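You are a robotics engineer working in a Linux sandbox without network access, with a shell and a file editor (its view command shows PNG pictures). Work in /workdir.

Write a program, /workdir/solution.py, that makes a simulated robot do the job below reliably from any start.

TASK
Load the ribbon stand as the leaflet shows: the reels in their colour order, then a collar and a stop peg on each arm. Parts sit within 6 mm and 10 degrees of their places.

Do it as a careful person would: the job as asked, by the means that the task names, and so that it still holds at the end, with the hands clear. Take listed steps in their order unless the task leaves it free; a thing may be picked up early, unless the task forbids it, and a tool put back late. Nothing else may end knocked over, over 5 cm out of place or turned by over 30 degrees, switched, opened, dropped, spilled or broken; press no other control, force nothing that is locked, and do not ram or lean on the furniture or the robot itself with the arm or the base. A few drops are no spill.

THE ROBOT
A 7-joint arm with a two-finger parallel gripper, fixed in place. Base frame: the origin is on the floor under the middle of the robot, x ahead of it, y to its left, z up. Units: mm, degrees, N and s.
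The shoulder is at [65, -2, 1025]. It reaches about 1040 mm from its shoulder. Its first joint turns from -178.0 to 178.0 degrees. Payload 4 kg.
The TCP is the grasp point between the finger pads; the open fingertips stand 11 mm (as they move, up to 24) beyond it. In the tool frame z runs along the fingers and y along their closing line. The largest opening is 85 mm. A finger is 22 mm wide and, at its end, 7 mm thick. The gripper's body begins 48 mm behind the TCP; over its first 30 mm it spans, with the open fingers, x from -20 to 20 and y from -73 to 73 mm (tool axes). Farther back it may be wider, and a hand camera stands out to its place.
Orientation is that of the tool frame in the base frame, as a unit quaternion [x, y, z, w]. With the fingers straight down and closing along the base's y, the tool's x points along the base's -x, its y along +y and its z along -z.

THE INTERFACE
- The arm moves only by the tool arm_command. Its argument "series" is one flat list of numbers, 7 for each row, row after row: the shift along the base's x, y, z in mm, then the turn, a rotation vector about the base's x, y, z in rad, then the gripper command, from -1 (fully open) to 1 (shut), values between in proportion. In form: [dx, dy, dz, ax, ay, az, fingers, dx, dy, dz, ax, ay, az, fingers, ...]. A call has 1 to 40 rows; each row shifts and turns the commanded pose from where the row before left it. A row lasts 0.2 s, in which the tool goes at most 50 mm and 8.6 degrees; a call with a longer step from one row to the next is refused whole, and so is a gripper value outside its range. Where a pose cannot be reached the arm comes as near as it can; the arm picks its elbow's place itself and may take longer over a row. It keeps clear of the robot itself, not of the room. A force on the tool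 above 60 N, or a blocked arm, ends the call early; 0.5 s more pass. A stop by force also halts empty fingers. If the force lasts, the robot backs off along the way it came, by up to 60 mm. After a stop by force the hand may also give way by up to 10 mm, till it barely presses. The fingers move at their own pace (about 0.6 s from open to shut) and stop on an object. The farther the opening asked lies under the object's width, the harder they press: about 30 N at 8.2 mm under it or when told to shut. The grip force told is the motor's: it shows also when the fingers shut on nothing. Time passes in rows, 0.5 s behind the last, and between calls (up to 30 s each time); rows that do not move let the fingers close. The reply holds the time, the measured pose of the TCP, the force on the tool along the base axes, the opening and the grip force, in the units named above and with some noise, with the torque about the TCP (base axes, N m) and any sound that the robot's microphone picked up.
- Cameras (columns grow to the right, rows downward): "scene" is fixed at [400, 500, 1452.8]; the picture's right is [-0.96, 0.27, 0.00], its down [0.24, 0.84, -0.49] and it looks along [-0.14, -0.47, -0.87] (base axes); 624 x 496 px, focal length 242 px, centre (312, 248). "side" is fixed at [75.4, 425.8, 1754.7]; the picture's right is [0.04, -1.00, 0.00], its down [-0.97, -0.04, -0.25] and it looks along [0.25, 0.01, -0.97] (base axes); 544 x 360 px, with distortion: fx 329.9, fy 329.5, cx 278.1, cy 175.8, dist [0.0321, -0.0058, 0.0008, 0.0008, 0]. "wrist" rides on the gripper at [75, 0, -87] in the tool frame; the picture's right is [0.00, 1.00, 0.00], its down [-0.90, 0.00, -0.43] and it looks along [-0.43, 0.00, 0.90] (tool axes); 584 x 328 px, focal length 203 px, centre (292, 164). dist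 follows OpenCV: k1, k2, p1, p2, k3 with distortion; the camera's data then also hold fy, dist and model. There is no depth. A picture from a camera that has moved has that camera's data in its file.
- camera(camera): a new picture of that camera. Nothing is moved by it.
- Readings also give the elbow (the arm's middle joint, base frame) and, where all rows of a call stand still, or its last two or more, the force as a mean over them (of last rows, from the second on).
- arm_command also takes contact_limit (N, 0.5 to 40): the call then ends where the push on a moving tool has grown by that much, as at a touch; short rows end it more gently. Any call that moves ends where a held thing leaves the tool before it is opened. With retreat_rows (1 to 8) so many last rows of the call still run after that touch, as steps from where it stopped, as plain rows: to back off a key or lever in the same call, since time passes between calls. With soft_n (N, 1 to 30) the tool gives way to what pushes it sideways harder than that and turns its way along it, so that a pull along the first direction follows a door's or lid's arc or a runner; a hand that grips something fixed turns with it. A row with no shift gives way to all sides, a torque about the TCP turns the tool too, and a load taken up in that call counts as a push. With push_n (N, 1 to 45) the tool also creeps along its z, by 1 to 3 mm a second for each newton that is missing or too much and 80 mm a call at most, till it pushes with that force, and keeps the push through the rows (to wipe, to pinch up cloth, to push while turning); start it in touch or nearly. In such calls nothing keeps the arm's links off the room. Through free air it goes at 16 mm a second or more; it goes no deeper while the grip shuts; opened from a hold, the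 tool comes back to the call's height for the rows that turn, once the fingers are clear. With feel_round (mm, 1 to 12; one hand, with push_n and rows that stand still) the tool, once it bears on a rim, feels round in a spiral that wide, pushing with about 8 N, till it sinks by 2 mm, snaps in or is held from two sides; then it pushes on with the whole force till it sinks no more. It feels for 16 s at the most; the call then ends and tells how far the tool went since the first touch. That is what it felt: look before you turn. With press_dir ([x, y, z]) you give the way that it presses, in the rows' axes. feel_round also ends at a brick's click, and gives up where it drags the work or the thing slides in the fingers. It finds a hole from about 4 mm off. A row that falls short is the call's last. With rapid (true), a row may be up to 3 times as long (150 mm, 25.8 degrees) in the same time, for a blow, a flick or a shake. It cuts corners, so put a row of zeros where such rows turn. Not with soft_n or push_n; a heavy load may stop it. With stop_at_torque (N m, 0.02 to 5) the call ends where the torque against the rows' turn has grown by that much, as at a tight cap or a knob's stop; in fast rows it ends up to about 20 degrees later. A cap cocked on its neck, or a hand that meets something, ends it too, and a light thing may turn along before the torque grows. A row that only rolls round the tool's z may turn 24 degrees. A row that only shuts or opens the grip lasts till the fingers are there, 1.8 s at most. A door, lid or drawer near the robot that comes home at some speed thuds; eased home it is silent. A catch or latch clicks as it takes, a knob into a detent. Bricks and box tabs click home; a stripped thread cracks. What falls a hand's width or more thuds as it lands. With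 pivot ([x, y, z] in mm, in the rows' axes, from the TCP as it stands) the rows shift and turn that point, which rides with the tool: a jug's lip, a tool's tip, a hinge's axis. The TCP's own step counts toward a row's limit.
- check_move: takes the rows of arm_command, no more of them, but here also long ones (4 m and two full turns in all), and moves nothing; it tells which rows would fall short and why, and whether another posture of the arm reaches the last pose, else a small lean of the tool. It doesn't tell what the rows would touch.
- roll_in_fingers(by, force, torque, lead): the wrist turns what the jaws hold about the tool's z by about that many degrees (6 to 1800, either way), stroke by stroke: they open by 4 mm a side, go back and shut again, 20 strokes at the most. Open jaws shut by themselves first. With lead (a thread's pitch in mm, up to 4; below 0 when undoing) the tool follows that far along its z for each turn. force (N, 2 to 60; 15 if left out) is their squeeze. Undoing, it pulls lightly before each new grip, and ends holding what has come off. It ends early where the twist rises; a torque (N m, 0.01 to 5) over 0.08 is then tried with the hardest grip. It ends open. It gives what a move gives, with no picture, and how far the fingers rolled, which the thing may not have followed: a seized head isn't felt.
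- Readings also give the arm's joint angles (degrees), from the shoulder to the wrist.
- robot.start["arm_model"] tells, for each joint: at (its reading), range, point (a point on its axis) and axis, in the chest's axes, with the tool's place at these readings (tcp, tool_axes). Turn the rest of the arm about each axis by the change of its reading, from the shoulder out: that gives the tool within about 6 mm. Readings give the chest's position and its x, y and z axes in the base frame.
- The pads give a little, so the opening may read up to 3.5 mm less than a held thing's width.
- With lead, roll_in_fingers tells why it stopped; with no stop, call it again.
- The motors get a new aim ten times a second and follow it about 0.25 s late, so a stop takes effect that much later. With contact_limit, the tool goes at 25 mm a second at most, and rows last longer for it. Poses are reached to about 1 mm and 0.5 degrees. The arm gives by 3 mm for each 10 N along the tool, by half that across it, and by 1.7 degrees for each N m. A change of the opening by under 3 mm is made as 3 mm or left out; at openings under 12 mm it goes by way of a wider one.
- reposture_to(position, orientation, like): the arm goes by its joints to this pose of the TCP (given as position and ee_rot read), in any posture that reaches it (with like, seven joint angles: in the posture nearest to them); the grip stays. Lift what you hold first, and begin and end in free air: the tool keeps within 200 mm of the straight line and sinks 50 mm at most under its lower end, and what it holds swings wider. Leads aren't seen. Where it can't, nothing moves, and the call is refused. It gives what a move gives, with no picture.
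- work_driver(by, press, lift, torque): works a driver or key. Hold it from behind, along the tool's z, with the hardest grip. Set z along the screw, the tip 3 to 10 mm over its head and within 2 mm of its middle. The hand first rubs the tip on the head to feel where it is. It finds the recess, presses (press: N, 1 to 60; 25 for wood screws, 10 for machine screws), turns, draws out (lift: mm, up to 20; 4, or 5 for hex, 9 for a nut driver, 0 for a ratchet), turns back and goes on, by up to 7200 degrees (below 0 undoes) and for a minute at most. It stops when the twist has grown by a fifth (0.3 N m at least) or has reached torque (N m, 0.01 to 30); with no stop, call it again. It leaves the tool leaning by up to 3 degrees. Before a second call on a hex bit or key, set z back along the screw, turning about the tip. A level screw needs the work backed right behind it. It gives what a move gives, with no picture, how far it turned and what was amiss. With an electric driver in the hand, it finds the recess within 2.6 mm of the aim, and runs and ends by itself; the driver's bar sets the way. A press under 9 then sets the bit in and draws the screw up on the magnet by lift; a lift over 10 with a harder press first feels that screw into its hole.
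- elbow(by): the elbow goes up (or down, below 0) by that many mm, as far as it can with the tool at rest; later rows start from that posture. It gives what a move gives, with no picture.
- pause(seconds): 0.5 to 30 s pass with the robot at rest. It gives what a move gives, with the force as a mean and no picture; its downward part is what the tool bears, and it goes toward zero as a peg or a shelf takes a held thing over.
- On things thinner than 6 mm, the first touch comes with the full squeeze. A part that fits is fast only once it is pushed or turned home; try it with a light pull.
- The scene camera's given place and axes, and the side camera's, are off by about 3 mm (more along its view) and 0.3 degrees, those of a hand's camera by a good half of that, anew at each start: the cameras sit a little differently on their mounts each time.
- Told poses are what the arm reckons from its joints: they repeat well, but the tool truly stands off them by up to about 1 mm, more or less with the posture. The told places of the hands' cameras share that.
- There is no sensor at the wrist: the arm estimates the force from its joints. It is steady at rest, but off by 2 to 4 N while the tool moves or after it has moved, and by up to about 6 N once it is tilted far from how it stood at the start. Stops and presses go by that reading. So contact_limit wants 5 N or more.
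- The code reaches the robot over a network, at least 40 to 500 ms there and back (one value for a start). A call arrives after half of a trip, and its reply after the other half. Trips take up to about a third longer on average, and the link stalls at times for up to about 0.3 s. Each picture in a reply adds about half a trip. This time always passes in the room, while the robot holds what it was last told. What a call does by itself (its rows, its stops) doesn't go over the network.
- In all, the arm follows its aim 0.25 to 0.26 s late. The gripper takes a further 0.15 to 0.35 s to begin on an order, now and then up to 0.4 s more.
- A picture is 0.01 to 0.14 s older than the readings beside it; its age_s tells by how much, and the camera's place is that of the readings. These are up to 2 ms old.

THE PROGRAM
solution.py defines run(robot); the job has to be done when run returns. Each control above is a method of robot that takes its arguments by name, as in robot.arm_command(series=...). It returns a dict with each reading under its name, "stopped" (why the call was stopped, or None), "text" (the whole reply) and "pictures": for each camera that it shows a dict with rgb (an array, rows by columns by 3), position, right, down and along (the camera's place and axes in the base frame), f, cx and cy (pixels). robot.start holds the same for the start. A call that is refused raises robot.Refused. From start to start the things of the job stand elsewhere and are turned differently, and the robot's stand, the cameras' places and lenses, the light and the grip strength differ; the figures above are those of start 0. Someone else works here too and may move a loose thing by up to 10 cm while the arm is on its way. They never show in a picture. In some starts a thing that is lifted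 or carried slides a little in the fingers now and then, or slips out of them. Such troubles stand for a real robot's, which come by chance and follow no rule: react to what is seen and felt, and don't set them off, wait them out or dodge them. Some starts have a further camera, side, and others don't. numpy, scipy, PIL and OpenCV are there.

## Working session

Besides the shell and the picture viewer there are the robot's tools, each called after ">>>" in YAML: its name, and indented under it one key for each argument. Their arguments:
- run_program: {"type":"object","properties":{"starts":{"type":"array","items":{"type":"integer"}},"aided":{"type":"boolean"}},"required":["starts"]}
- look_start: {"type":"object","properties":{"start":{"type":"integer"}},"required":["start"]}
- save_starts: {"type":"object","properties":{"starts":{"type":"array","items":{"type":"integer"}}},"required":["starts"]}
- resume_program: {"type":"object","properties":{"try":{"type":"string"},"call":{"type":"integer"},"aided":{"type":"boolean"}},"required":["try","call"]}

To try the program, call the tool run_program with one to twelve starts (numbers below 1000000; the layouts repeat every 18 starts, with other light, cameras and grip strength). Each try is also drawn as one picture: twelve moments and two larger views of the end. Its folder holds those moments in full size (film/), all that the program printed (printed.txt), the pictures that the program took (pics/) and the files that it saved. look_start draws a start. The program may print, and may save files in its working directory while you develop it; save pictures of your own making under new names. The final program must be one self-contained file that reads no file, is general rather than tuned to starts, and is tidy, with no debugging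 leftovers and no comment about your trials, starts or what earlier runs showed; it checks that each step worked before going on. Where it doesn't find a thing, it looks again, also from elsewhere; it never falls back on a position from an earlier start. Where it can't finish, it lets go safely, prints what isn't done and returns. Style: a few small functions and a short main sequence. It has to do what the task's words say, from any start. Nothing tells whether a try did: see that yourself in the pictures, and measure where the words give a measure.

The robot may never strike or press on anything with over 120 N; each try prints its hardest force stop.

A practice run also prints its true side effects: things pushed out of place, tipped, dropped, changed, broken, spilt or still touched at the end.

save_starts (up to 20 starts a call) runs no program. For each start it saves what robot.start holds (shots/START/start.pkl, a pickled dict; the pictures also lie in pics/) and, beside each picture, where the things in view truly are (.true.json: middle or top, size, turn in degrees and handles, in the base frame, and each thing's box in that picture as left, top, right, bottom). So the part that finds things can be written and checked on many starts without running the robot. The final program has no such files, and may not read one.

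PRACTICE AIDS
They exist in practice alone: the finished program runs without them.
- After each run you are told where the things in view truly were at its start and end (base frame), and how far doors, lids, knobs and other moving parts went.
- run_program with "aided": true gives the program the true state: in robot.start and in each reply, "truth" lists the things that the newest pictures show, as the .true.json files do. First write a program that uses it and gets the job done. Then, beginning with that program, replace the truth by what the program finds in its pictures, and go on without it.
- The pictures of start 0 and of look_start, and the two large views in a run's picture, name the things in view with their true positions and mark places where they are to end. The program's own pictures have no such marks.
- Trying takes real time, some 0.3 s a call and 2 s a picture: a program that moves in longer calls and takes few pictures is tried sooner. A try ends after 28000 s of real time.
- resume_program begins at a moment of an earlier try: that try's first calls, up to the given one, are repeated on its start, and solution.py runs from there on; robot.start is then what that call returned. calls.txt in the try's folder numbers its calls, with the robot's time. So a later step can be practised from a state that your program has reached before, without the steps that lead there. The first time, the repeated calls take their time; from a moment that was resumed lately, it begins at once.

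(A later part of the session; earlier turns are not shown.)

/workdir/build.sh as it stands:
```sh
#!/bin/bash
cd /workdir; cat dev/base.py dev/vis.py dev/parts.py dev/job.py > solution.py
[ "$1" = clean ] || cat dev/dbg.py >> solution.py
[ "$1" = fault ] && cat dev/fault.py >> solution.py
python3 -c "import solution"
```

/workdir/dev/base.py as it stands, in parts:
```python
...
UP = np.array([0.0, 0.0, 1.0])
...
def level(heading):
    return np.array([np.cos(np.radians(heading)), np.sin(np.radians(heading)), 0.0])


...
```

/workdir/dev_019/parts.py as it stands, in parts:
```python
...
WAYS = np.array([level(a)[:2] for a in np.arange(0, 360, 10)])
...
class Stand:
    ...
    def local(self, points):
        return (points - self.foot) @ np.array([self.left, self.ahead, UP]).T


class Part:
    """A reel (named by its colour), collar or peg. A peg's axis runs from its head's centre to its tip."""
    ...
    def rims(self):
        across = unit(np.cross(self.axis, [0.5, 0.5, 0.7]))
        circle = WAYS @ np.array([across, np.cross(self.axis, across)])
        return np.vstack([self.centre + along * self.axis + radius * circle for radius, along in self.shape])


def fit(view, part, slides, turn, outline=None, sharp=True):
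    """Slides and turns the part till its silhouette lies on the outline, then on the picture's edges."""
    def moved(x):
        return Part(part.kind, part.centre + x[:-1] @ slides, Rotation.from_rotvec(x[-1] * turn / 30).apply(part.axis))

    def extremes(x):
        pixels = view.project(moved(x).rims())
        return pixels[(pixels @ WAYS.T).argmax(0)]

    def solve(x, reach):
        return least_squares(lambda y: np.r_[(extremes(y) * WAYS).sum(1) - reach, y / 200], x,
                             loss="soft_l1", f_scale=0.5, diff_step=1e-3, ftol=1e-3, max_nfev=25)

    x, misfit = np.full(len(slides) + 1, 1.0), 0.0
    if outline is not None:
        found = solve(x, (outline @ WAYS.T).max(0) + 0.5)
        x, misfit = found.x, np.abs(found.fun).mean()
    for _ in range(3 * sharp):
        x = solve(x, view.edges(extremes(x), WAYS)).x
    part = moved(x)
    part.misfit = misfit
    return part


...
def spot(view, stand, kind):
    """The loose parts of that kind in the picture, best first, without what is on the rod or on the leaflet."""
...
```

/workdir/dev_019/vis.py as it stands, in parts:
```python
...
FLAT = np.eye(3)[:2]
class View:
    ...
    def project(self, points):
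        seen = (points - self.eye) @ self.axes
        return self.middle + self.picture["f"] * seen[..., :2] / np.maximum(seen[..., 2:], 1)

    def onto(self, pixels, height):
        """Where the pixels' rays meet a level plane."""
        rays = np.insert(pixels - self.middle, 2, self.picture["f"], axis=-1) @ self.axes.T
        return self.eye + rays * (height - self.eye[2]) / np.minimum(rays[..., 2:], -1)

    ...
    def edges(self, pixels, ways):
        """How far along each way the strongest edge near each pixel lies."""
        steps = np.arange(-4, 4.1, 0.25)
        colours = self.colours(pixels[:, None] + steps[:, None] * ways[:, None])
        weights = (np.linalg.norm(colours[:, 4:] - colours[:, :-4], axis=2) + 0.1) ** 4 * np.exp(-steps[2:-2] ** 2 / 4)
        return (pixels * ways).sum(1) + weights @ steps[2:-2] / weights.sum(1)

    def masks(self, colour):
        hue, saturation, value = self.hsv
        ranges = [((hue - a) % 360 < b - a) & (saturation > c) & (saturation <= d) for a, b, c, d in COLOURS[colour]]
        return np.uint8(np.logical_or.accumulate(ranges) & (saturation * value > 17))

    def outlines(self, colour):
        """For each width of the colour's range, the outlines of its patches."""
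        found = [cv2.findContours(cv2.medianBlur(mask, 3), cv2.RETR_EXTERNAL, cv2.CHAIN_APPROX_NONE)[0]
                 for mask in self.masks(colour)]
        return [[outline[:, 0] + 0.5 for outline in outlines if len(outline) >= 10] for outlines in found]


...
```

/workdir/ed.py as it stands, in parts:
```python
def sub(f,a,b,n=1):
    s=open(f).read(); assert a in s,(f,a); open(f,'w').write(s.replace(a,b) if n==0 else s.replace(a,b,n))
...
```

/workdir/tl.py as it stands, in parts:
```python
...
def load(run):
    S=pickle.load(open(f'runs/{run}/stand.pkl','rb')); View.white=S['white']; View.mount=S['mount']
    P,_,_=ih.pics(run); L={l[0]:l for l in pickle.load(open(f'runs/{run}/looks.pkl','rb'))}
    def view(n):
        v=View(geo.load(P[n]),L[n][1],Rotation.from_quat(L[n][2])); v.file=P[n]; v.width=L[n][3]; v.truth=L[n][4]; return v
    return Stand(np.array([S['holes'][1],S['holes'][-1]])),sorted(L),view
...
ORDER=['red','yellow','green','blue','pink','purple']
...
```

```bash
cd /workdir && cat dev/dbg.py dev/fault.py; cat ed.py tl.py t27.py dig.sh seg.sh rep.py
```

```text
# ---------------------------------------------------------------- development logging
import sys as _sys, time as _time, pickle as _pickle, traceback as _tb
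np.set_printoptions(precision=1, suppress=True, linewidth=200)
_S = dict(f=None, n=0, truth=None, stand=None, arm=None, prev={})
def _log(*a):
    if _S['f'] is None: _S['f'] = open('log.txt', 'w')
    t = _S['arm'].state['t'] if _S['arm'] else 0
    print(f'[{_S["n"]} {t:.0f}s]', *a, file=_S['f'], flush=True)
def _true(kind):
    out = []
    for t in _S['truth'] or []:
        if {'peg': 'stop peg', 'collar': 'wooden collar'}.get(kind, 'narrow ribbon reel') == t['name']: out.append(t)
    return out
def _near(kind, p):
    T = _true(kind)
    return min(T, key=lambda t: np.linalg.norm(t['centre'] - p)) if T else None
class _Robot:
    def __init__(s, r): s.r = r; s.start = r.start; s.Refused = r.Refused
    def __getattr__(s, name):
        def call(**kw):
            _S['n'] += 1
            try: out = getattr(s.r, name)(**kw)
            except s.Refused as e: _log('REFUSED', name, e); raise
            if name == 'camera':
                _S['truth'] = out.get('truth'); _log('   picture')
                for t in _S['truth'] or []:
                    k = (t['name'], tuple(t['centre']))
                    if k not in _S['prev'] and _S['stand'] and _S['prev'] and t['centre'][2] < 800 and any(w in t['name'] for w in ('reel', 'collar', 'peg')) and _S['arm'].opening > 0 \
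                            and all(np.linalg.norm(np.subtract(c, t['centre'])) > 2.5 for n, c in _S['prev'] if n == t['name']):
                        _log('   NEW PLACE', t['name'], _S['stand'].local(np.array(t['centre'])), t['yaw'], t['tilt'])
                    _S['prev'][k] = 1
            else:
                extra = [x[:160] for x in out['text'].split('\n') if x.split(':')[0] not in out and x.strip()]
                if 'feel_round' in kw: _log('    FEEL', (out['stopped'] or '')[:70], _S['stand'].local(np.array(out['position'])) - _S['stand'].local(_S['arm'].position), out['ft_force'])
                elif out['stopped'] or extra: _log('   ', name, 'STOP' if out['stopped'] else '', (out['stopped'] or '').replace('the force on the tool changed by as much as was asked', 'touch').split(';')[0][:100], extra if not out['stopped'] else '', out['ft_force'], 'w', out['width'])
                if out['elbow'][2] < 1100: _log('   LOW ELBOW', out['elbow'], out['joint angles'])
            return out
        return call
def _wrap(name, after=None, before=None):
    f = globals()[name]
    def g(*a, **k):
        if before: before(*a)
        r = f(*a, **k)
        if after: after(r, *a)
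        return r
    globals()[name] = g
def _st(r, arm):
    _S['stand'] = r; _log('stand', r.holes[1].round(2).tolist(), r.holes[-1].round(2).tolist(), 'table %.2f' % r.table, 'mount', View.mount.round(2).tolist())
    _pickle.dump(dict(holes=r.holes, mount=View.mount, white=View.white), open('stand.pkl', 'wb'))
_wrap('measure_stand', _st, lambda arm: _S.update(arm=arm))
def _adj(r, holes, S):
    _S['res'] = [(i, np.round(v.place().project(r[i]) - p, 2).tolist()) for v, i, p in S]
    _log('  adjust', len(S), r.round(2).tolist(), 'rms %.2f' % np.sqrt(np.mean([np.square(e) for i, e in _S['res']] or [0])))
_wrap('adjust', _adj)
_wrap('spot_rod', lambda r, v: _log('rod', r if r is None else r.mean(0)))
def _sp(r, view, stand, kind):
    o = []
    for p in r:
        t = _near(kind, p.centre); e = ''
        if t:
            c = np.array(t['centre']) - (13 * level(t['yaw'] + 90) if kind == 'peg' else 0); e = f' err {stand.local(p.centre) - stand.local(c)}'
        o.append(f'{stand.local(p.centre)} ax {bearing(p.axis):.0f}/{p.axis[2]:.0f} m{p.misfit:.2f}{e}')
    _log('  spot', kind, 'eye %.0f' % stand.local(view.eye)[2], ' | '.join(o))
_wrap('spot', _sp)
def _tool(arm, kind):
    t = _near(kind, arm.position)
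    return None if t is None else (arm.rotation.inv().apply(t['centre'] - arm.position), t['tilt'])
_wrap('find_face', lambda r, v, held: _log('  in hand', r.kind, r.centre, 'pitch %.1f' % r.pitch, 'was', held.centre, 'true', _tool(_S['arm'], held.kind), 'w', _S['arm'].state['width']))
_wrap('pick', lambda r, arm, *a: _log('  picked', arm.held.kind, arm.held.centre, arm.held.axis, 'w', arm.state['width']))
_wrap('close_in', lambda r, arm, stand, *a: _log('  close_in', r and (stand.local(r[1]), r[2].as_euler('ZXY', degrees=True))))
_wrap('release', None, lambda arm, by: _log('  release at', _S['stand'].local(arm.position), arm.state['ft_force']))
_wrap('travel', None, lambda arm, *a: arm.held and _log('  TRAVEL HOLDING', arm.state['joint angles']))
_wrap('set_down', None, lambda *a: _log('  SET DOWN'))
_wrap('insert', None, lambda arm, stand, side: _log('  insert'))
_wrap('recover', None, lambda arm, stand, *a: _log('RETRY', str(_sys.exc_info()[1])[:90], 'at', stand.local(arm.position), 'w', arm.state['width']))
_wrap('overlook', None, lambda arm, stand, attempt: _log('OVERLOOK', attempt))
_wrap('on_rod', lambda r, v, st, *a: _log('  on_rod', a, r))
_wrap('pegged', lambda r, v, st, *a: _log('  pegged', a, r))
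_move = Arm.move
def _mv(s, position, rotation=None, step=35.0, touch=None):
    p0 = s.position
    _move(s, position, rotation, step, touch)
    if touch and _S['stand']: _log('    guarded: short by', _S['stand'].local(s.position) - _S['stand'].local(position))
    elif np.linalg.norm(s.position - position) > 8: _log('    MOVE SHORT', s.position - position, s.state['joint angles'])
Arm.move = _mv
_look = Arm.look
def _lk(s):
    v = _look(s)
    _S.setdefault('looks', []).append((_S['n'], s.position, s.rotation.as_quat(), s.state['width'], _S['truth']))
    return v
Arm.look = _lk
_settle = Arm.settle
def _se(s, *a):
    _settle(s, *a)
    if s.held and s.held.kind == 'peg' and s.robot.start.get('truth'):
        s.look(); _log('    peg in hand', _tool(s, 'peg'), 'est', s.held.centre + 13 * s.held.axis, 'tcp', _S['stand'].local(s.position))
Arm.settle = _se
_grip = Arm.grip
def _gr(s, opening):
    if opening == 0 and s.opening == 26 and s.robot.start.get('truth'):
        s.look(); _log('    before shutting', _tool(s, 'peg'))
    _grip(s, opening)
Arm.grip = _gr
_run = run
def run(robot):
    t0 = _time.process_time()
    try: _run(_Robot(robot))
    except Exception: _log(_tb.format_exc()); print('CRASH', _tb.format_exc()[-300:])
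    _pickle.dump(_S.get('looks'), open('looks.pkl', 'wb'))
    _log('END cpu %.0f' % (_time.process_time() - t0))
    for t in _S['truth'] or []: _log('   ', t['name'], _S['stand'].local(np.array(t['centre'])), t['tilt'])


# ---------------------------------------------------------------- practice only: deliberate drops
_F = dict(rng=None, count={})
def _faulty(name):
    f = globals()[name]
    def g(arm, stand, side, *a):
        if _F['rng'] is None: _F['rng'] = np.random.default_rng(int(abs(View.mount).sum() * 1e4))
        rng, key = _F['rng'], (arm.held.kind, side)
        if key not in _F['count']:
            _F['count'][key] = 1
            if name == 'thread' and abs(arm.held.pitch) < 5 and rng.random() < 0.7:
                r = along_rod(arm, stand, side)
                p = stand.at(side * 194, rng.uniform(LANE, 0), CARRY) if rng.random() < 0.5 else stand.at(rng.uniform(-200, 200), LANE, CARRY)
                carry(arm, stand, p, r)
                if rng.random() < 0.6: arm.move(p, r * Rotation.from_euler('y', 55, degrees=True))
                _log('RETRY-DROP', arm.held.kind, stand.local(arm.position)); arm.grip(OPEN); raise Retry('dropped')
        if name == 'insert' and facing_hole(stand, side).apply(arm.held.axis)[2] < -0.99 and _F['count'][key] < 3:
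            _F['count'][key] += 1
            r = facing_hole(stand, side); p = stand.holes[side] - r.apply(arm.held.centre + 37 * arm.held.axis) + UP * 20 + stand.ahead * min(rng.uniform(-110, 60), rng.uniform(-4, 4))
            carry(arm, stand, p, r); _log('RETRY-DROP peg', stand.local(arm.position)); arm.grip(30); raise Retry('dropped')
        return f(arm, stand, side, *a)
    globals()[name] = g
_faulty('thread'); _faulty('insert')
def sub(f,a,b,n=1):
    s=open(f).read(); assert a in s,(f,a); open(f,'w').write(s.replace(a,b) if n==0 else s.replace(a,b,n))
def between(f,a,b,new):
    s=open(f).read(); i=s.index(a); j=s.index(b,i) if b else len(s); open(f,'w').write(s[:i]+new+s[j:])
import geo,glob,json,time,pickle,ih,sys
exec(open('dev/base.py').read()+open('dev/vis.py').read()+open('dev/parts.py').read())
np.set_printoptions(precision=2,suppress=True,linewidth=170)
def load(run):
    S=pickle.load(open(f'runs/{run}/stand.pkl','rb')); View.white=S['white']; View.mount=S['mount']
    P,_,_=ih.pics(run); L={l[0]:l for l in pickle.load(open(f'runs/{run}/looks.pkl','rb'))}
    def view(n):
        v=View(geo.load(P[n]),L[n][1],Rotation.from_quat(L[n][2])); v.file=P[n]; v.width=L[n][3]; v.truth=L[n][4]; return v
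    return Stand(np.array([S['holes'][1],S['holes'][-1]])),sorted(L),view
def told(v):
    R=Rotation.from_matrix(np.transpose([v.picture[k] for k in ('right','down','along')]))*LENS_AXES.inv()
    return v.picture['position']-R.apply(LENS),R
ORDER=['red','yellow','green','blue','pink','purple']
def told_view(f):
    c=geo.load(f); R=Rotation.from_matrix(np.transpose([c[k] for k in ('right','down','along')]))*LENS_AXES.inv()
    return View(c,c['position']-R.apply(LENS),R)
def truth(s):
    T={}
    for cam in ('wrist','side','scene'):
        try: things=json.load(open(f'shots/{s%18}/pics/000_{cam}.true.json'))['things']
        except FileNotFoundError: continue
        for t in things: T[tuple(t['centre'])]=t
    T=list(T.values()); u=level(135); out=[]
    R=sorted([t for t in T if 'reel' in t['name']],key=lambda t:-np.dot(t['centre'],u))
    for t,k in zip(R,['pink','red','green','purple','yellow','blue']): out.append(Part(k,np.array(t['centre']),u))
    for t in T:
        if 'collar' in t['name']: out.append(Part('collar',np.array(t['centre']),u))
        if 'peg' in t['name']: d=level(t['yaw']+90); out.append(Part('peg',np.array(t['centre'])-13*d,d))
    c=np.mean([t['centre'] for t in R],0)+166*level(45); c[2]=846.8
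    return out,Stand(np.array([c+118*u,c-118*u]))
def compare(v,T,st,kinds):
    o=[]
    for k in kinds:
        for p in spot(v,st,k):
            t=min([t for t in T if t.kind==k],key=lambda t:np.linalg.norm(t.centre-p.centre)); e=np.linalg.norm((t.centre-p.centre)[:2])
            a=np.degrees(np.arccos(np.clip(t.axis@p.axis if k=='peg' else abs(t.axis@p.axis),-1,1)))
            o.append((f'{k[:3]} {e:.0f} {a:.0f}d' if e<20 else f'FALSE {k} {st.local(p.centre)[:2].round()}')+f' m{p.misfit:.1f}')
    return ' | '.join(o)
from tl import *
exec(open('dev/job.py').read())
import sys
class Fake: pass
def fake(s):
    r=Fake(); r.start=pickle.load(open(f'shots/{s%18}/start.pkl','rb')); return Arm(r)
def why(arm,p,R):
    w=p-R.apply([0,0,310])-arm.shoulder; a=arm.posture(p,R)
    return '%.0f/%.0f:%s'%(np.linalg.norm(w),bearing(w),'X' if a is None else a[[0,5,6]].round().astype(int).tolist())
if __name__=='__main__':
  for run,n,side in (('018_start10',295,-1),('018_start8',345,1),('018_start6',302,-1)):
    st,N,view=load(run); v=view(n); arm=fake(int(run.split('t')[-1]))
    p=spot(v,st,'peg'); p=min(p[:2],key=lambda p:-side*st.local(p.centre)[0]); print(run,st.local(p.centre),bearing(p.axis))
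    c,P,R=next(grasps(st,p,side)); print(' hazard',hazard(st,v,P,R,26),[why(arm,q,R) for g in (0,150) for q in (P-R.apply([0,0,g]),raised(st,P-R.apply([0,0,g])))])
#!/bin/bash
python3 rep.py $1 "${2:-RETRY(?! dropped)|REFUSED|NEW PLACE|Traceback|LOW ELBOW|MOVE SHORT|HOLDING}" 2>/dev/null | sed 's/; the commanded pose is now the measured one*//; s/stopped in row [0-9]*: //; s/the held thing left the tool/SLIP/; s/  */ /g; s/\[ /[/g' | cut -c1-${3:-110}
#!/bin/bash
# seg.sh run from to
grep -v "picture\|on_rod\|pegged" runs/$1/log.txt | awk -F'[][ ]' -v a=$2 -v b=$3 '$2>=a && $2<=b' | sed 's/array//g; s/  */ /g; s/\[ /[/g' | cut -c1-${4:-200}
import sys,re,glob
for d in sorted(glob.glob(f'runs/{sys.argv[1]}_start*')):
    L=open(d+'/log.txt').read().split('\n'); print('==',d)
    for l in L:
        if re.search(sys.argv[2] if len(sys.argv)>2 else 'RETRY|FEEL|REFUSED|NEW PLACE|Traceback|LOW ELBOW|\] stand |peg in hand|END',l): print(l.replace('array','').replace('narrow ribbon ','')[:190])
```

```bash
cd /workdir && ./build.sh clean && ls runs | tail -30 | tr '\n' ' ' && cat > t29.py <<'EOF'
from tl import *
st,N,view=load('020_start10')
ims=[]
for n in (155,158,162):
    v=view(n)
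    T=[t for t in v.truth if 'reel' in t['name'] and t['centre'][2]<750]
    print(n,[(st.local(np.array(t['centre'])).round(),t['tilt']) for t in T])
    p=v.project(np.array(T[0]['centre'])).astype(int)
    rgb=np.clip(v.rgb,0,255).astype(np.uint8); m=v.masks('pink')[-1]
    r=50; x0,y0=max(p[0]-r,0),max(p[1]-r,0)
    a=rgb[y0:y0+2*r,x0:x0+2*r]; b=np.dstack([m[y0:y0+2*r,x0:x0+2*r]*255]*3)
    ims.append(np.vstack([cv2.resize(a,(400,400),interpolation=cv2.INTER_NEAREST),cv2.resize(b,(400,400),interpolation=cv2.INTER_NEAREST)]))
cv2.imwrite('v/a.png',np.hstack(ims)[...,::-1])
EOF
python3 t29.py
```

```text
012_start1 013_start1 014_start1 014_start2 014_start3 014_start4 015_start2 016_start1 017_start1 017_start2 017_start3 017_start4 018_start10 018_start12 018_start5 018_start6 018_start7 018_start8 019_start27 019_start29 019_start31 019_start32 019_start33 019_start34 019_start35 019_start40 020_start0 020_start10 020_start17 020_start6 Traceback (most recent call last):
  File "/workdir/t29.py", line 5, in <module>
    v=view(n)
  File "/workdir/tl.py", line 8, in view
    v=View(geo.load(P[n]),L[n][1],Rotation.from_quat(L[n][2])); v.file=P[n]; v.width=L[n][3]; v.truth=L[n][4]; return v
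                    ~^^^
KeyError: 155
```

View /workdir/v/a.png

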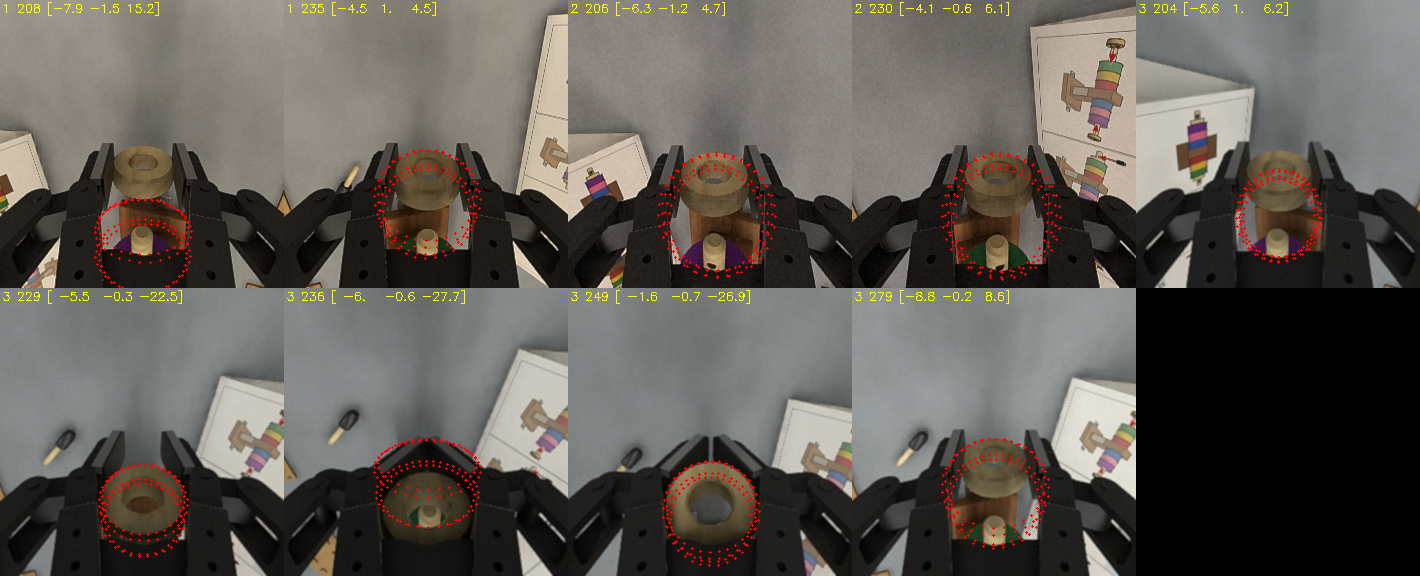

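```bash
cd /workdir && cat ih.py | head -30; ls runs/020_start10/pics | head; ls runs/020_start10/pics | wc -l; ./seg.sh 020_start10 120 200 170
```

```text
import re,glob,pickle,numpy as np
def pics(run):
    calls=[l[0] for l in pickle.load(open(f'runs/{run}/looks.pkl','rb'))]
    files=[f for f in glob.glob(f'runs/{run}/pics/*_wrist.png') if '/000_' not in f]
    files.sort(key=lambda f:int(f.split('/')[-1].split('_')[0]))
    return dict(zip(calls,files)),len(calls),len(files)
000_scene.json
000_scene.png
000_side.json
000_side.png
000_wrist.json
000_wrist.png
004_wrist.json
004_wrist.png
007_wrist.json
007_wrist.png
290
[121 212s] OVERLOOK 0
[125 220s] spot pink eye 473 [211.9 -165.4 31. ] ax 132/0 m0.31 err [0.8 -1.3 -0.7]
[128 227s] spot pink eye 278 [211.8 -163.9 31. ] ax 135/0 m0.50 err [0.8 0.1 -0.7]
[130 228s] spot pink eye 197 [211.1 -163.4 31. ] ax 135/0 m1.17 err [0.1 0.7 -0.7]
[131 230s] close_in (([211.1, -163.4, 38. ]), ([135.3, 0. , 180. ]))
[133 234s] guarded: short by [1.1 -0.4 -0.2]
[135 238s] picked pink [0.9 -0. 7.1] [-1. 0. 0.] w 57.6
[140 250s] RETRY-DROP pink [-194.6 -50.9 118. ]
[141 252s] RETRY dropped at [-194.8 -51.1 117.5] w 85.2
[141 252s] SET DOWN
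[148 265s] guarded: short by [-0.1 -0. 0.3]
[149 265s] arm_command STOP stopped in row 6: touch [0.2, 0.2, 1.1] w 85.2
[149 267s] guarded: short by [-0.1 -0.1 37.8]
[149 267s] release at [-179. -65.3 9.1] [0.2, 0.2, 1.1]
[151 269s] OVERLOOK 1
[154 276s] NEW PLACE narrow ribbon reel [-165.2 -59.8 11.7] -51.0 0
[155 278s] spot pink eye 473 [-164.8 -57.8 13. ] ax 0/1 m1.35 err [0.4 2. 1.3]
[158 288s] spot pink eye 210 [-152.6 -72.8 31. ] ax 23/0 m0.85 err [12.6 -12.9 19.3]
[162 298s] spot pink eye 269 [-163. -60.7 13. ] ax 0/1 m1.48 err [2.2 -0.9 1.3]
[166 308s] spot pink eye 210 [-148.1 -66.5 31. ] ax 161/0 m0.82 err [17.1 -6.7 19.3]
[170 316s] spot pink eye 269 [-164.3 -59.2 13. ] ax 0/1 m1.54 err [0.9 0.7 1.3]
[174 324s] spot pink eye 210 [-153. -73.9 31. ] ax 25/0 m0.85 err [12.2 -14.1 19.3]
[176 326s] REFUSED reposture_to it found no way there; nothing moved
[176 326s] RETRY it found no way there; nothing moved at [-65.3 -158.9 215.5] w 85.2
[176 326s] release at [-65.3 -158.9 215.5] [-0.2, 1.2, -0.9]
[178 328s] OVERLOOK 2
[181 335s] spot pink eye 473 [-150.8 -65.1 31. ] ax -23/0 m1.26 err [14.4 -5.3 19.3]
[184 339s] spot pink eye 269 [-164.8 -59.8 13. ] ax 0/1 m1.46 err [0.4 0. 1.3]
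[188 348s] spot pink eye 210 [-150.7 -70. 31. ] ax 161/0 m0.86 err [14.6 -10.2 19.3]
[192 356s] spot pink eye 269 [-164.3 -59.2 13. ] ax 0/1 m1.44 err [0.9 0.7 1.3]
[194 357s] REFUSED reposture_to it found no way there; nothing moved
[194 357s] RETRY it found no way there; nothing moved at [-168.1 -107.1 214.1] w 85.2
[194 357s] release at [-168.1 -107.1 214.1] [-0.3, 0.8, -1.2]
[196 360s] OVERLOOK 3
[199 364s] spot pink eye 473 [-164.5 -59.6 13. ] ax 0/1 m1.34 err [0.7 0.2 1.3]
```

```bash
cd /workdir && sed -i 's/(155,158,162)/(154,158,162)/' t29.py && python3 t29.py
```

```text
154 [(array([-165.,  -60.,   12.]), 0)]
158 [(array([-165.,  -60.,   12.]), 0)]
162 [(array([-165.,  -60.,   12.]), 0)]
```

View /workdir/v/a.png

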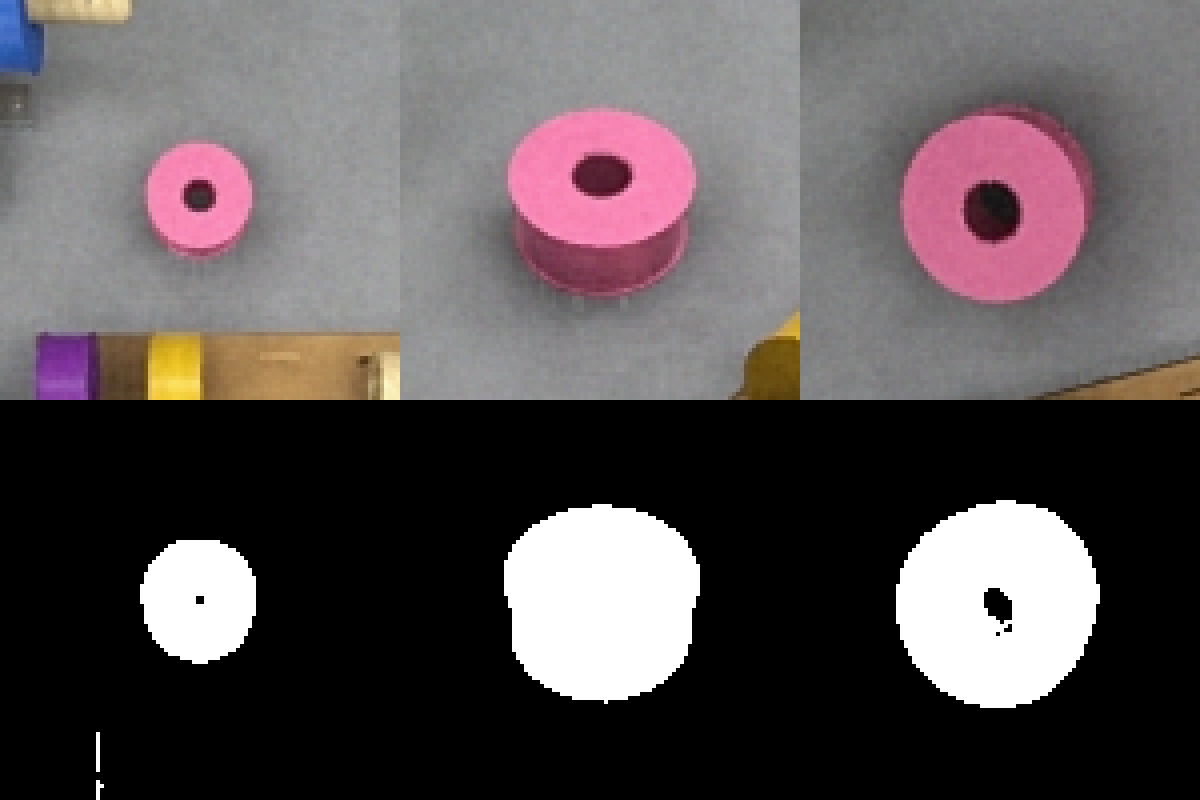

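```bash
cd /workdir && cat > t30.py <<'EOF'
# dataset of looks with loose rings that are off the rack
from tl import *
D=[]
for run in sorted(glob.glob('runs/01[789]_start*')+glob.glob('runs/020_start*')):
    run=run[5:]
    try: st,N,view=load(run)
    except Exception as e: print(run,e); continue
    L={l[0]:l for l in pickle.load(open(f'runs/{run}/looks.pkl','rb'))}
    c=0
    for n in N:
        l=L[n]
        if l[3]<60 or not l[4]: continue
        for t in l[4]:
            if 'reel' in t['name'] or 'collar' in t['name']:
                p=st.local(np.array(t['centre']))
                if p[2]<40 and (abs(p[1]+165)>8 or p[2]<15):
                    D.append((run,n,t['name'],np.array(t['centre']),t['yaw'],t['tilt'],p)); c+=1
    print(run,c,end='; ')
pickle.dump(D,open('loose.pkl','wb')); print(len(D))
import collections
print(collections.Counter((d[2],d[5],round(d[6][2])) for d in D))
EOF
python3 t30.py
```

```text
017_start1 0; 017_start2 0; 017_start3 0; 017_start4 13; 018_start10 0; 018_start12 0; 018_start5 0; 018_start6 0; 018_start7 0; 018_start8 0; 019_start27 0; 019_start29 0; 019_start31 3; 019_start32 3; 019_start33 0; 019_start34 0; 019_start35 0; 019_start40 0; 020_start0 50; 020_start10 118; 020_start17 478; 020_start6 130; 795
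Counter({('narrow ribbon reel', 0, 12): 441, ('wooden collar', 7, 8): 150, ('narrow ribbon reel', 90, 28): 72, ('narrow ribbon reel', 0, 38): 54, ('narrow ribbon reel', 180, 12): 27, ('narrow ribbon reel', 90, 29): 13, ('narrow ribbon reel', 12, 18): 12, ('narrow ribbon reel', 175, 14): 6, ('wooden collar', 170, 13): 6, ('wooden collar', 180, 6): 5, ('narrow ribbon reel', 11, 18): 3, ('wooden collar', 90, 19): 3, ('narrow ribbon reel', 4, 14): 3})
```

```bash
cd /workdir && cat > t31.py <<'EOF'
from tl import *
D=pickle.load(open('loose.pkl','rb'))
rng=np.random.default_rng(0)
def fit2(view, part, reach):
    def moved(x): return Part(part.kind, part.centre + x[:-1] @ FLAT, Rotation.from_rotvec(x[-1] * UP / 30).apply(part.axis))
    def ext(x): return (view.project(moved(x).rims()) @ WAYS.T).max(0)
    f=least_squares(lambda y: np.r_[ext(y)-reach,y/200],np.ones(3),loss="soft_l1", f_scale=0.5, diff_step=1e-3, ftol=1e-3, max_nfev=25)
    p=moved(f.x); p.misfit=np.abs(f.fun).mean(); return p
cache={}
rows=[]
sel=[d for d in D if d[6][2]<35 and d[5] in (0,180,90,7)]
idx=rng.permutation(len(sel))[:230]
for i in sorted(idx):
    run,n,name,c,yaw,tilt,p=sel[i]
    if run not in cache: cache={run:load(run)}
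    st,N,view=cache[run]; v=view(n)
    px=v.project(c)
    if not(40<px[0]<544 and 30<px[1]<230): continue
    best=None
    for kind in (['collar'] if 'collar' in name else ORDER):
        for o in chain(*v.outlines(kind)):
            d=np.linalg.norm(o.mean(0)-px)
            if d<12 and len(o)>30 and (best is None or len(o)>len(best[1])): best=(kind,o)
    if not best: continue
    kind,o=best; model=Part(kind,UP,UP)
    res=[]
    for mode in (0,1):
        reach=(o@WAYS.T).max(0)+0.5
        if mode: reach=v.edges(o[(o@WAYS.T).argmax(0)],WAYS)
        F=[fit2(v,Part(kind,v.onto(o.mean(0),st.table+h),a),reach) for a,h in [(level(a), model.radius) for a in (0,60,120)]+[(UP,model.half-1)]]
        e=min(F[:3],key=lambda r:r.misfit); f=F[3]
        t,w=(e,f) if tilt==90 else (f,e)
        res+=[t.misfit,w.misfit,np.linalg.norm((t.centre-c)[:2])]
    rows.append((run,n,kind,tilt,st.local(v.eye)[2],*res))
pickle.dump(rows,open('v/rows.pkl','wb'))
for kind in ORDER+['collar']:
  for flat in (1,0):
    R=np.array([r[5:] for r in rows if r[2]==kind and (r[3]!=90)==flat])
    if len(R): print(kind,'flat' if flat else 'edge',len(R),'old right',(R[:,0]<R[:,1]).sum(),np.median(R[:,:3],0),'new right',(R[:,3]<R[:,4]).sum(),np.median(R[:,3:],0))
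EOF
time python3 t31.py
```

```text
red flat 18 old right 14 [0.51 2.52 1.95] new right 14 [0.61 2.41 2.02]
yellow flat 6 old right 3 [ 1.6   1.99 11.97] new right 3 [ 1.3   1.81 18.92]
yellow edge 1 old right 1 [1.56 2.63 1.69] new right 1 [1.52 2.6  1.53]
green flat 21 old right 21 [0.2  2.53 1.93] new right 21 [0.48 2.48 2.05]
blue flat 1 old right 1 [0.62 1.34 0.62] new right 1 [0.16 1.88 1.08]
pink flat 101 old right 55 [1.48 1.65 1.05] new right 101 [0.28 1.75 1.33]
pink edge 3 old right 3 [0.96 2.03 1.  ] new right 3 [0.46 1.5  0.76]
purple edge 1 old right 1 [0.52 2.45 0.57] new right 1 [0.49 2.66 0.17]
collar flat 37 old right 23 [1.43 2.02 2.72] new right 27 [1.12 1.74 2.92]
collar edge 1 old right 1 [0.42 1.78 0.24] new right 1 [0.47 1.74 0.31]
real	0m11.767s
user	0m11.791s
sys	0m0.324s
```

```bash
cd /workdir && cat > t32.py <<'EOF'
from tl import *
rows=pickle.load(open('v/rows.pkl','rb')); D=pickle.load(open('loose.pkl','rb'))
bad=[r for r in rows if r[8]>r[9] or r[8]>1.0]
print(len(bad)); ims=[]; seen=set()
for r in bad[::2][:18]:
    run,n,kind=r[:3]; st,N,view=load(run); v=view(n)
    for d in D:
        if d[0]==run and d[1]==n and (('collar' in d[2])==(kind=='collar')):
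            p=v.project(d[3]).astype(int)
            if not(40<p[0]<544 and 30<p[1]<230): continue
            m=v.masks(kind)[-1]
            if m[p[1]-8:p[1]+8,p[0]-8:p[0]+8].mean()<0.2: continue
            rgb=np.pad(np.clip(v.rgb,0,255).astype(np.uint8),((50,50),(50,50),(0,0))); m=np.pad(m,50)
            a=rgb[p[1]+10:p[1]+90,p[0]+10:p[0]+90]; b=np.dstack([m[p[1]+10:p[1]+90,p[0]+10:p[0]+90]*255]*3)
            im=np.vstack([cv2.resize(a,(160,160)),cv2.resize(b,(160,160))]); cv2.putText(im,f'{run[9:]} {n} {r[8]:.1f} {r[9]:.1f}',(2,12),0,0.4,(255,255,0)); ims.append(im); break
while len(ims)%9: ims.append(ims[0]*0)
cv2.imwrite('v/a.png',np.vstack([np.hstack(ims[i:i+9]) for i in range(0,len(ims),9)])[...,::-1])
EOF
python3 t32.py
```

```text
34
```

View /workdir/v/a.png

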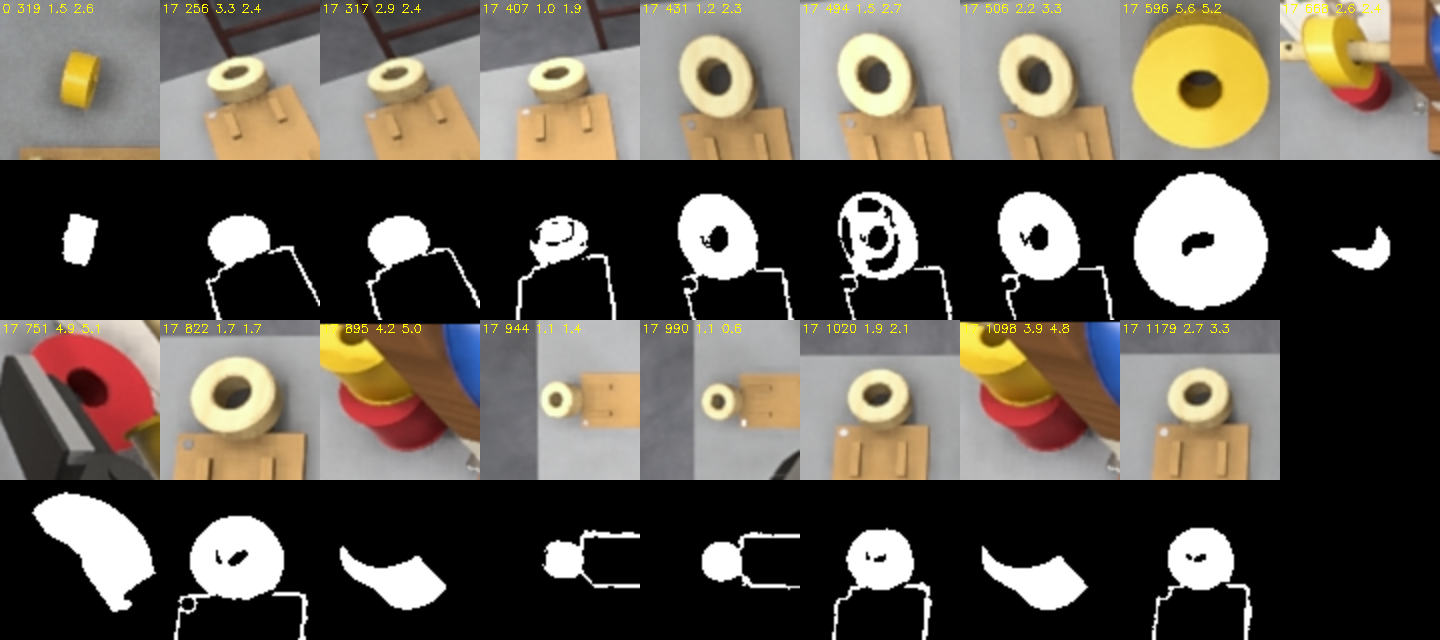

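```bash
cd /workdir && cat t8.py; python3 - <<'EOF'
from ed import *
sub('dev/parts.py','''        found = solve(x, (outline @ WAYS.T).max(0) + 0.5)
''','''        found = solve(x, view.edges(outline[(outline @ WAYS.T).argmax(0)], WAYS))
''')
EOF
cat > t33.py <<'EOF'
# replay all ring sightings of normal runs
from tl import *
import re
rows=[]
for run in sys.argv[1:]:
    st,N,view=load(run)
    for l in open(f'runs/{run}/log.txt'):
        m=re.match(r'\[(\d+) \d+s\]\s+spot (\w+) eye (\d+)',l)
        if not m or m[2]=='peg': continue
        n=max(k for k in N if k<=int(m[1])); v=view(n); kind=m[2]
        T=[np.array(t['centre']) for t in v.truth if ('collar' if kind=='collar' else 'reel') in t['name']]
        P=spot(v,st,kind)
        if not P: rows.append((kind,int(m[3]),9,9,0,run,n))
        for p in P:
            e=min(np.linalg.norm((p.centre-t)[:2]) for t in T)
            rows.append((kind,int(m[3]),p.misfit,e,abs(p.axis@st.left),run,n))
for kind in ORDER+['collar']:
    for lo,hi in ((400,600),(230,400),(0,230)):
        R=np.array([r[2:5] for r in rows if r[0]==kind and lo<=r[1]<hi])
        if len(R): print(kind,lo,len(R),'misfit',np.percentile(R[:,0],[50,90,100]),'err',np.percentile(R[:,1],[50,90,100]),'min cos',R[:,2].min().round(3))
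for r in rows:
    if r[3]>4 or r[4]<0.98: print(r)
EOF
time python3 t33.py $(ls runs | grep '^01[89]_')
```

```text
from tl import *
for s in range(36,48):
    View.white=None; View.mount=np.zeros(6); T,st=truth(s)
    f=sorted(glob.glob(f'runs/009_start{s}/pics/*wrist.png'))[4]
    t0=time.time(); v=told_view(f); print(s,compare(v,T,st,sys.argv[1:]),round(time.time()-t0,1))
red 400 14 misfit [0.39 0.58 0.62] err [1.18 1.53 1.74] min cos 1.0
red 230 14 misfit [0.29 0.37 0.43] err [0.59 1.08 1.73] min cos 1.0
red 0 14 misfit [0.4  0.49 0.52] err [0.63 1.28 1.33] min cos 1.0
yellow 400 14 misfit [0.68 0.95 1.12] err [0.86 1.75 1.83] min cos 1.0
yellow 230 14 misfit [0.71 0.76 0.81] err [0.76 1.61 1.75] min cos 0.999
yellow 0 14 misfit [0.68 0.86 0.88] err [0.62 1.53 1.69] min cos 1.0
green 400 14 misfit [0.68 1.09 1.2 ] err [1.04 1.58 2.14] min cos 1.0
green 230 14 misfit [0.23 0.35 0.39] err [0.73 1.4  1.48] min cos 1.0
green 0 14 misfit [0.27 0.31 0.36] err [0.71 1.37 1.52] min cos 1.0
blue 400 14 misfit [0.33 0.51 0.6 ] err [1.18 2.04 2.16] min cos 1.0
blue 230 14 misfit [0.24 0.31 0.36] err [0.84 1.36 1.39] min cos 1.0
blue 0 14 misfit [0.32 0.36 0.38] err [0.88 1.35 1.51] min cos 1.0
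pink 400 15 misfit [0.54 0.66 0.73] err [1.12 1.82 2.19] min cos 0.925
pink 230 15 misfit [0.54 0.65 0.74] err [0.8  1.07 1.12] min cos 0.904
pink 0 15 misfit [0.45 0.53 0.58] err [0.85 1.25 1.47] min cos 0.906
purple 400 15 misfit [0.73 1.02 1.27] err [1.06 1.43 1.68] min cos 1.0
purple 230 15 misfit [0.24 0.35 0.63] err [0.79 1.11 1.35] min cos 1.0
purple 0 15 misfit [0.32 0.39 0.8 ] err [0.8  1.32 1.6 ] min cos 0.999
collar 400 101 misfit [0.94 1.75 1.91] err [ 83.47 216.52 270.34] min cos 0.0
collar 230 47 misfit [0.53 1.76 1.98] err [  1.21 218.95 266.2 ] min cos 0.0
collar 0 31 misfit [0.31 0.71 1.97] err [  0.82   1.74 114.28] min cos 0.141
('collar', 473, np.float64(1.0113990197909037), np.float64(78.66581117670002), np.float64(0.9076886636020725), '018_start10', 201)
('collar', 473, np.float64(1.2489145522335288), np.float64(249.81947513725558), np.float64(0.5011162610664887), '018_start10', 201)
('collar', 473, np.float64(1.8446477807970059), np.float64(194.07046941012229), np.float64(0.9931117619903146), '018_start10', 201)
('collar', 268, np.float64(1.6863239203240972), np.float64(265.8394223181701), np.float64(0.17383921319109494), '018_start10', 205)
('collar', 472, np.float64(0.9458912483763229), np.float64(219.5491174202682), np.float64(0.8481556569321463), '018_start10', 228)
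('collar', 472, np.float64(1.3400445431630088), np.float64(216.5224442014689), np.float64(0.012987909515221918), '018_start10', 228)
('collar', 472, np.float64(1.351796456613098), np.float64(54.743326363085224), np.float64(0.8854201021268651), '018_start10', 228)
('collar', 472, np.float64(1.7124469001862788), np.float64(102.74159026892195), np.float64(0.9231678682752165), '018_start10', 228)
('collar', 268, np.float64(1.8983029590890084), np.float64(206.0444645438526), np.float64(0.9807090268421816), '018_start10', 232)
('collar', 268, np.float64(1.9690702482455917), np.float64(160.92856930951535), np.float64(0.4508973062108209), '018_start10', 232)
('collar', 469, np.float64(0.9623794213079864), np.float64(100.94939592318283), np.float64(0.8118900051616), '018_start12', 196)
('collar', 469, np.float64(1.0197166016127497), np.float64(270.3429623157632), np.float64(0.24589792777697372), '018_start12', 196)
('collar', 469, np.float64(1.3375739426520297), np.float64(185.13429409805073), np.float64(0.07225978054696583), '018_start12', 196)
('collar', 469, np.float64(1.6057089369617867), np.float64(185.6847355079433), np.float64(0.8765996639734609), '018_start12', 196)
('collar', 473, np.float64(0.5371416638698979), np.float64(5.057875952880537), np.float64(0.9103531271006413), '018_start5', 202)
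('collar', 473, np.float64(0.944497162394807), np.float64(155.063408810289), np.float64(0.48600727617552425), '018_start5', 202)
('collar', 473, np.float64(1.2664520403711153), np.float64(267.5548141588221), np.float64(0.0), '018_start5', 202)
('collar', 473, np.float64(1.7084558624574009), np.float64(186.57342304332823), np.float64(0.5609900724219442), '018_start5', 202)
('collar', 473, np.float64(0.8725086346179187), np.float64(158.35503068422184), np.float64(0.09359100283095638), '018_start5', 225)
('collar', 473, np.float64(0.908441613345475), np.float64(184.40609016024163), np.float64(0.9845992158398401), '018_start5', 225)
('collar', 473, np.float64(1.0829982887518312), np.float64(114.29478675335324), np.float64(0.2198733600257498), '018_start5', 225)
('collar', 473, np.float64(1.4577149772510174), np.float64(171.82405529746583), np.float64(0.9916993476881718), '018_start5', 225)
('collar', 473, np.float64(1.5951051061157873), np.float64(206.08632283801063), np.float64(0.6077823183733982), '018_start5', 225)
('collar', 473, np.float64(1.7932358492231077), np.float64(71.18133213482146), np.float64(0.41187455574899445), '018_start5', 225)
('collar', 269, np.float64(1.3203821634861503), np.float64(207.20146200032522), np.float64(0.0), '018_start5', 229)
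('collar', 471, np.float64(0.6059003418722734), np.float64(1.8919126797118557), np.float64(0.9787986407035655), '018_start6', 188)
('collar', 471, np.float64(1.0663254710744015), np.float64(81.12308487193278), np.float64(0.0), '018_start6', 188)
('collar', 471, np.float64(1.0930898433380811), np.float64(159.04063751815892), np.float64(0.21751786854241184), '018_start6', 188)
('collar', 471, np.float64(1.1996040185733354), np.float64(263.7194673652049), np.float64(0.4859406311295443), '018_start6', 188)
('collar', 471, np.float64(1.3449955336005974), np.float64(185.81683020389562), np.float64(0.8555649262357854), '018_start6', 188)
('collar', 471, np.float64(1.7991400403375104), np.float64(191.54289498427983), np.float64(0.9998675728316011), '018_start6', 188)
('collar', 471, np.float64(1.8230589495224059), np.float64(83.82370781544316), np.float64(0.0024158667261523744), '018_start6', 188)
('collar', 471, np.float64(0.37710148207051936), np.float64(4.463218409422145), np.float64(0.9976687750848917), '018_start6', 212)
('collar', 471, np.float64(0.8793800804023255), np.float64(185.00422210980543), np.float64(0.7627974527640213), '018_start6', 212)
('collar', 471, np.float64(0.9296759401506), np.float64(238.9750999038531), np.float64(0.04768415993020895), '018_start6', 212)
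('collar', 471, np.float64(0.9446862385248844), np.float64(184.56711852186018), np.float64(0.5844241598013629), '018_start6', 212)
('collar', 471, np.float64(1.7299699173051533), np.float64(179.15711000685036), np.float64(0.9761890049832057), '018_start6', 212)
('collar', 471, np.float64(1.7953320340355714), np.float64(176.43973851149843), np.float64(0.01190982942221452), '018_start6', 212)
('collar', 471, np.float64(1.8185533320865743), np.float64(92.59049783317474), np.float64(0.35038407084880024), '018_start6', 212)
('collar', 472, np.float64(1.1175976259418003), np.float64(1.351228242388291), np.float64(0.972632941101152), '018_start8', 193)
('collar', 186, np.float64(1.8695142736712085), np.float64(114.27563624488515), np.float64(0.987946658220084), '018_start8', 199)
('collar', 186, np.float64(1.9673451899972998), np.float64(60.40448209532455), np.float64(0.3527233746114401), '018_start8', 199)
('collar', 268, np.float64(0.8348343665265335), np.float64(212.9617842236387), np.float64(0.6091879328854907), '018_start8', 221)
('collar', 472, np.float64(0.8493751443244935), np.float64(109.35512128048326), np.float64(0.9582165861474204), '019_start27', 192)
('collar', 472, np.float64(0.9120674898493031), np.float64(54.080131736158826), np.float64(0.037911020806235075), '019_start27', 192)
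('collar', 472, np.float64(1.2350907291104574), np.float64(49.85946295441974), np.float64(0.03672322290709445), '019_start27', 192)
('collar', 472, np.float64(1.3178062647358992), np.float64(267.9932391178942), np.float64(0.4181955434806671), '019_start27', 192)
('collar', 472, np.float64(1.3317129178115725), np.float64(76.58766674761594), np.float64(0.7932766023196617), '019_start27', 192)
('collar', 472, np.float64(1.5306808284017794), np.float64(83.47155907504657), np.float64(0.9671124923569369), '019_start27', 192)
('collar', 472, np.float64(1.5454126635648415), np.float64(177.50313549445394), np.float64(0.0), '019_start27', 192)
('collar', 472, np.float64(1.7486422866823044), np.float64(184.55516326065282), np.float64(0.2121746941946241), '019_start27', 192)
('collar', 268, np.float64(1.33286204656983), np.float64(250.0758686672684), np.float64(0.9235778158524429), '019_start27', 196)
('collar', 268, np.float64(1.5032680609858862), np.float64(64.83434756438996), np.float64(0.5043413038338459), '019_start27', 196)
('collar', 472, np.float64(0.9066343034343216), np.float64(191.47185034847962), np.float64(0.017900282695624933), '019_start27', 215)
('collar', 472, np.float64(0.9456432591153254), np.float64(199.2930478174614), np.float64(0.0), '019_start27', 215)
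('collar', 472, np.float64(1.8633764813672298), np.float64(216.99358283321902), np.float64(0.6228855333863845), '019_start27', 215)
('collar', 269, np.float64(1.5399539267900542), np.float64(38.63363343194254), np.float64(0.0019470807610519713), '019_start27', 219)
('collar', 269, np.float64(1.7512231914675847), np.float64(205.6498497665406), np.float64(0.10835402009188566), '019_start27', 219)
('collar', 470, np.float64(1.4003907090269332), np.float64(258.34164430647735), np.float64(0.6814542707314032), '019_start29', 195)
('collar', 470, np.float64(1.2638376038944474), np.float64(206.75766924524768), np.float64(0.9857621075589419), '019_start29', 222)
('collar', 470, np.float64(1.5485741653724046), np.float64(186.29404459726854), np.float64(0.49545283028526155), '019_start29', 222)
('collar', 470, np.float64(1.7798535095730506), np.float64(173.60081903352213), np.float64(0.8068629724327429), '019_start29', 222)
('collar', 266, np.float64(1.047577645768672), np.float64(206.9908495180218), np.float64(0.15328190592337235), '019_start29', 226)
('collar', 266, np.float64(1.644501362911723), np.float64(153.02340529876474), np.float64(0.0), '019_start29', 226)
('pink', 471, np.float64(0.5732878315156417), np.float64(1.9278596803676487), np.float64(0.9250686788506198), '019_start31', 112)
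('pink', 278, np.float64(0.3215275775549451), np.float64(0.7967405187978567), np.float64(0.9035483196652386), '019_start31', 116)
('pink', 196, np.float64(0.4091082649799445), np.float64(1.0002631012114709), np.float64(0.9060716067312437), '019_start31', 118)
('collar', 471, np.float64(0.7783831291976653), np.float64(1.932689967047754), np.float64(0.9241659294364406), '019_start31', 208)
('collar', 471, np.float64(1.4773493835957254), np.float64(194.2460616318243), np.float64(0.9992459791923824), '019_start31', 208)
('collar', 267, np.float64(1.328156439477196), np.float64(218.81716823514057), np.float64(0.08802321612218418), '019_start31', 238)
('collar', 267, np.float64(1.8492724290596998), np.float64(22.13588578598244), np.float64(0.9513113782585286), '019_start31', 238)
('collar', 474, np.float64(1.7507233965734725), np.float64(161.70078110650124), np.float64(0.8822320451676287), '019_start32', 236)
('collar', 475, np.float64(1.2715368406553027), np.float64(265.8598050331205), np.float64(0.0), '019_start33', 194)
('collar', 474, np.float64(0.8343247000961886), np.float64(114.10893888799279), np.float64(0.03157778123455504), '019_start33', 217)
('collar', 474, np.float64(0.9325898547148755), np.float64(190.55197246217116), np.float64(0.9749173147181347), '019_start33', 217)
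('collar', 474, np.float64(0.951067950784326), np.float64(215.3810616744194), np.float64(0.0), '019_start33', 217)
('collar', 474, np.float64(0.953967513634247), np.float64(113.36462346939247), np.float64(0.6566443006631201), '019_start33', 217)
('collar', 474, np.float64(1.1071528603815184), np.float64(158.36014519909628), np.float64(0.9989352451096076), '019_start33', 217)
('collar', 474, np.float64(1.2590283575177124), np.float64(195.92951389841932), np.float64(0.839873159077532), '019_start33', 217)
('collar', 474, np.float64(1.3558077467536622), np.float64(48.574407084664145), np.float64(0.9946601496298655), '019_start33', 217)
('collar', 474, np.float64(1.9087516933520436), np.float64(174.1292468920966), np.float64(0.9628413491454888), '019_start33', 217)
('collar', 190, np.float64(1.8688199982630778), np.float64(25.56467690784766), np.float64(0.14103247677106906), '019_start33', 223)
('collar', 471, np.float64(1.4559740957231309), np.float64(195.33655516497097), np.float64(0.9992556925065189), '019_start34', 205)
('collar', 266, np.float64(1.9823770975094357), np.float64(266.2027625198628), np.float64(0.7360161933556586), '019_start34', 209)
('collar', 266, np.float64(1.0890382686054811), np.float64(215.12081716743893), np.float64(0.1604180272135323), '019_start34', 232)
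('collar', 266, np.float64(1.3231309001536782), np.float64(219.13806089708584), np.float64(0.17379692878739778), '019_start35', 225)
('collar', 268, np.float64(1.7692384917297583), np.float64(219.2516090251911), np.float64(0.909088294686541), '019_start40', 193)
('collar', 267, np.float64(0.7754721705783971), np.float64(154.22288273224999), np.float64(0.0), '019_start40', 216)
('collar', 267, np.float64(1.2233402968133626), np.float64(208.49990313552286), np.float64(0.20762630483125116), '019_start40', 216)
real	0m52.049s
user	0m51.942s
sys	0m0.268s
```

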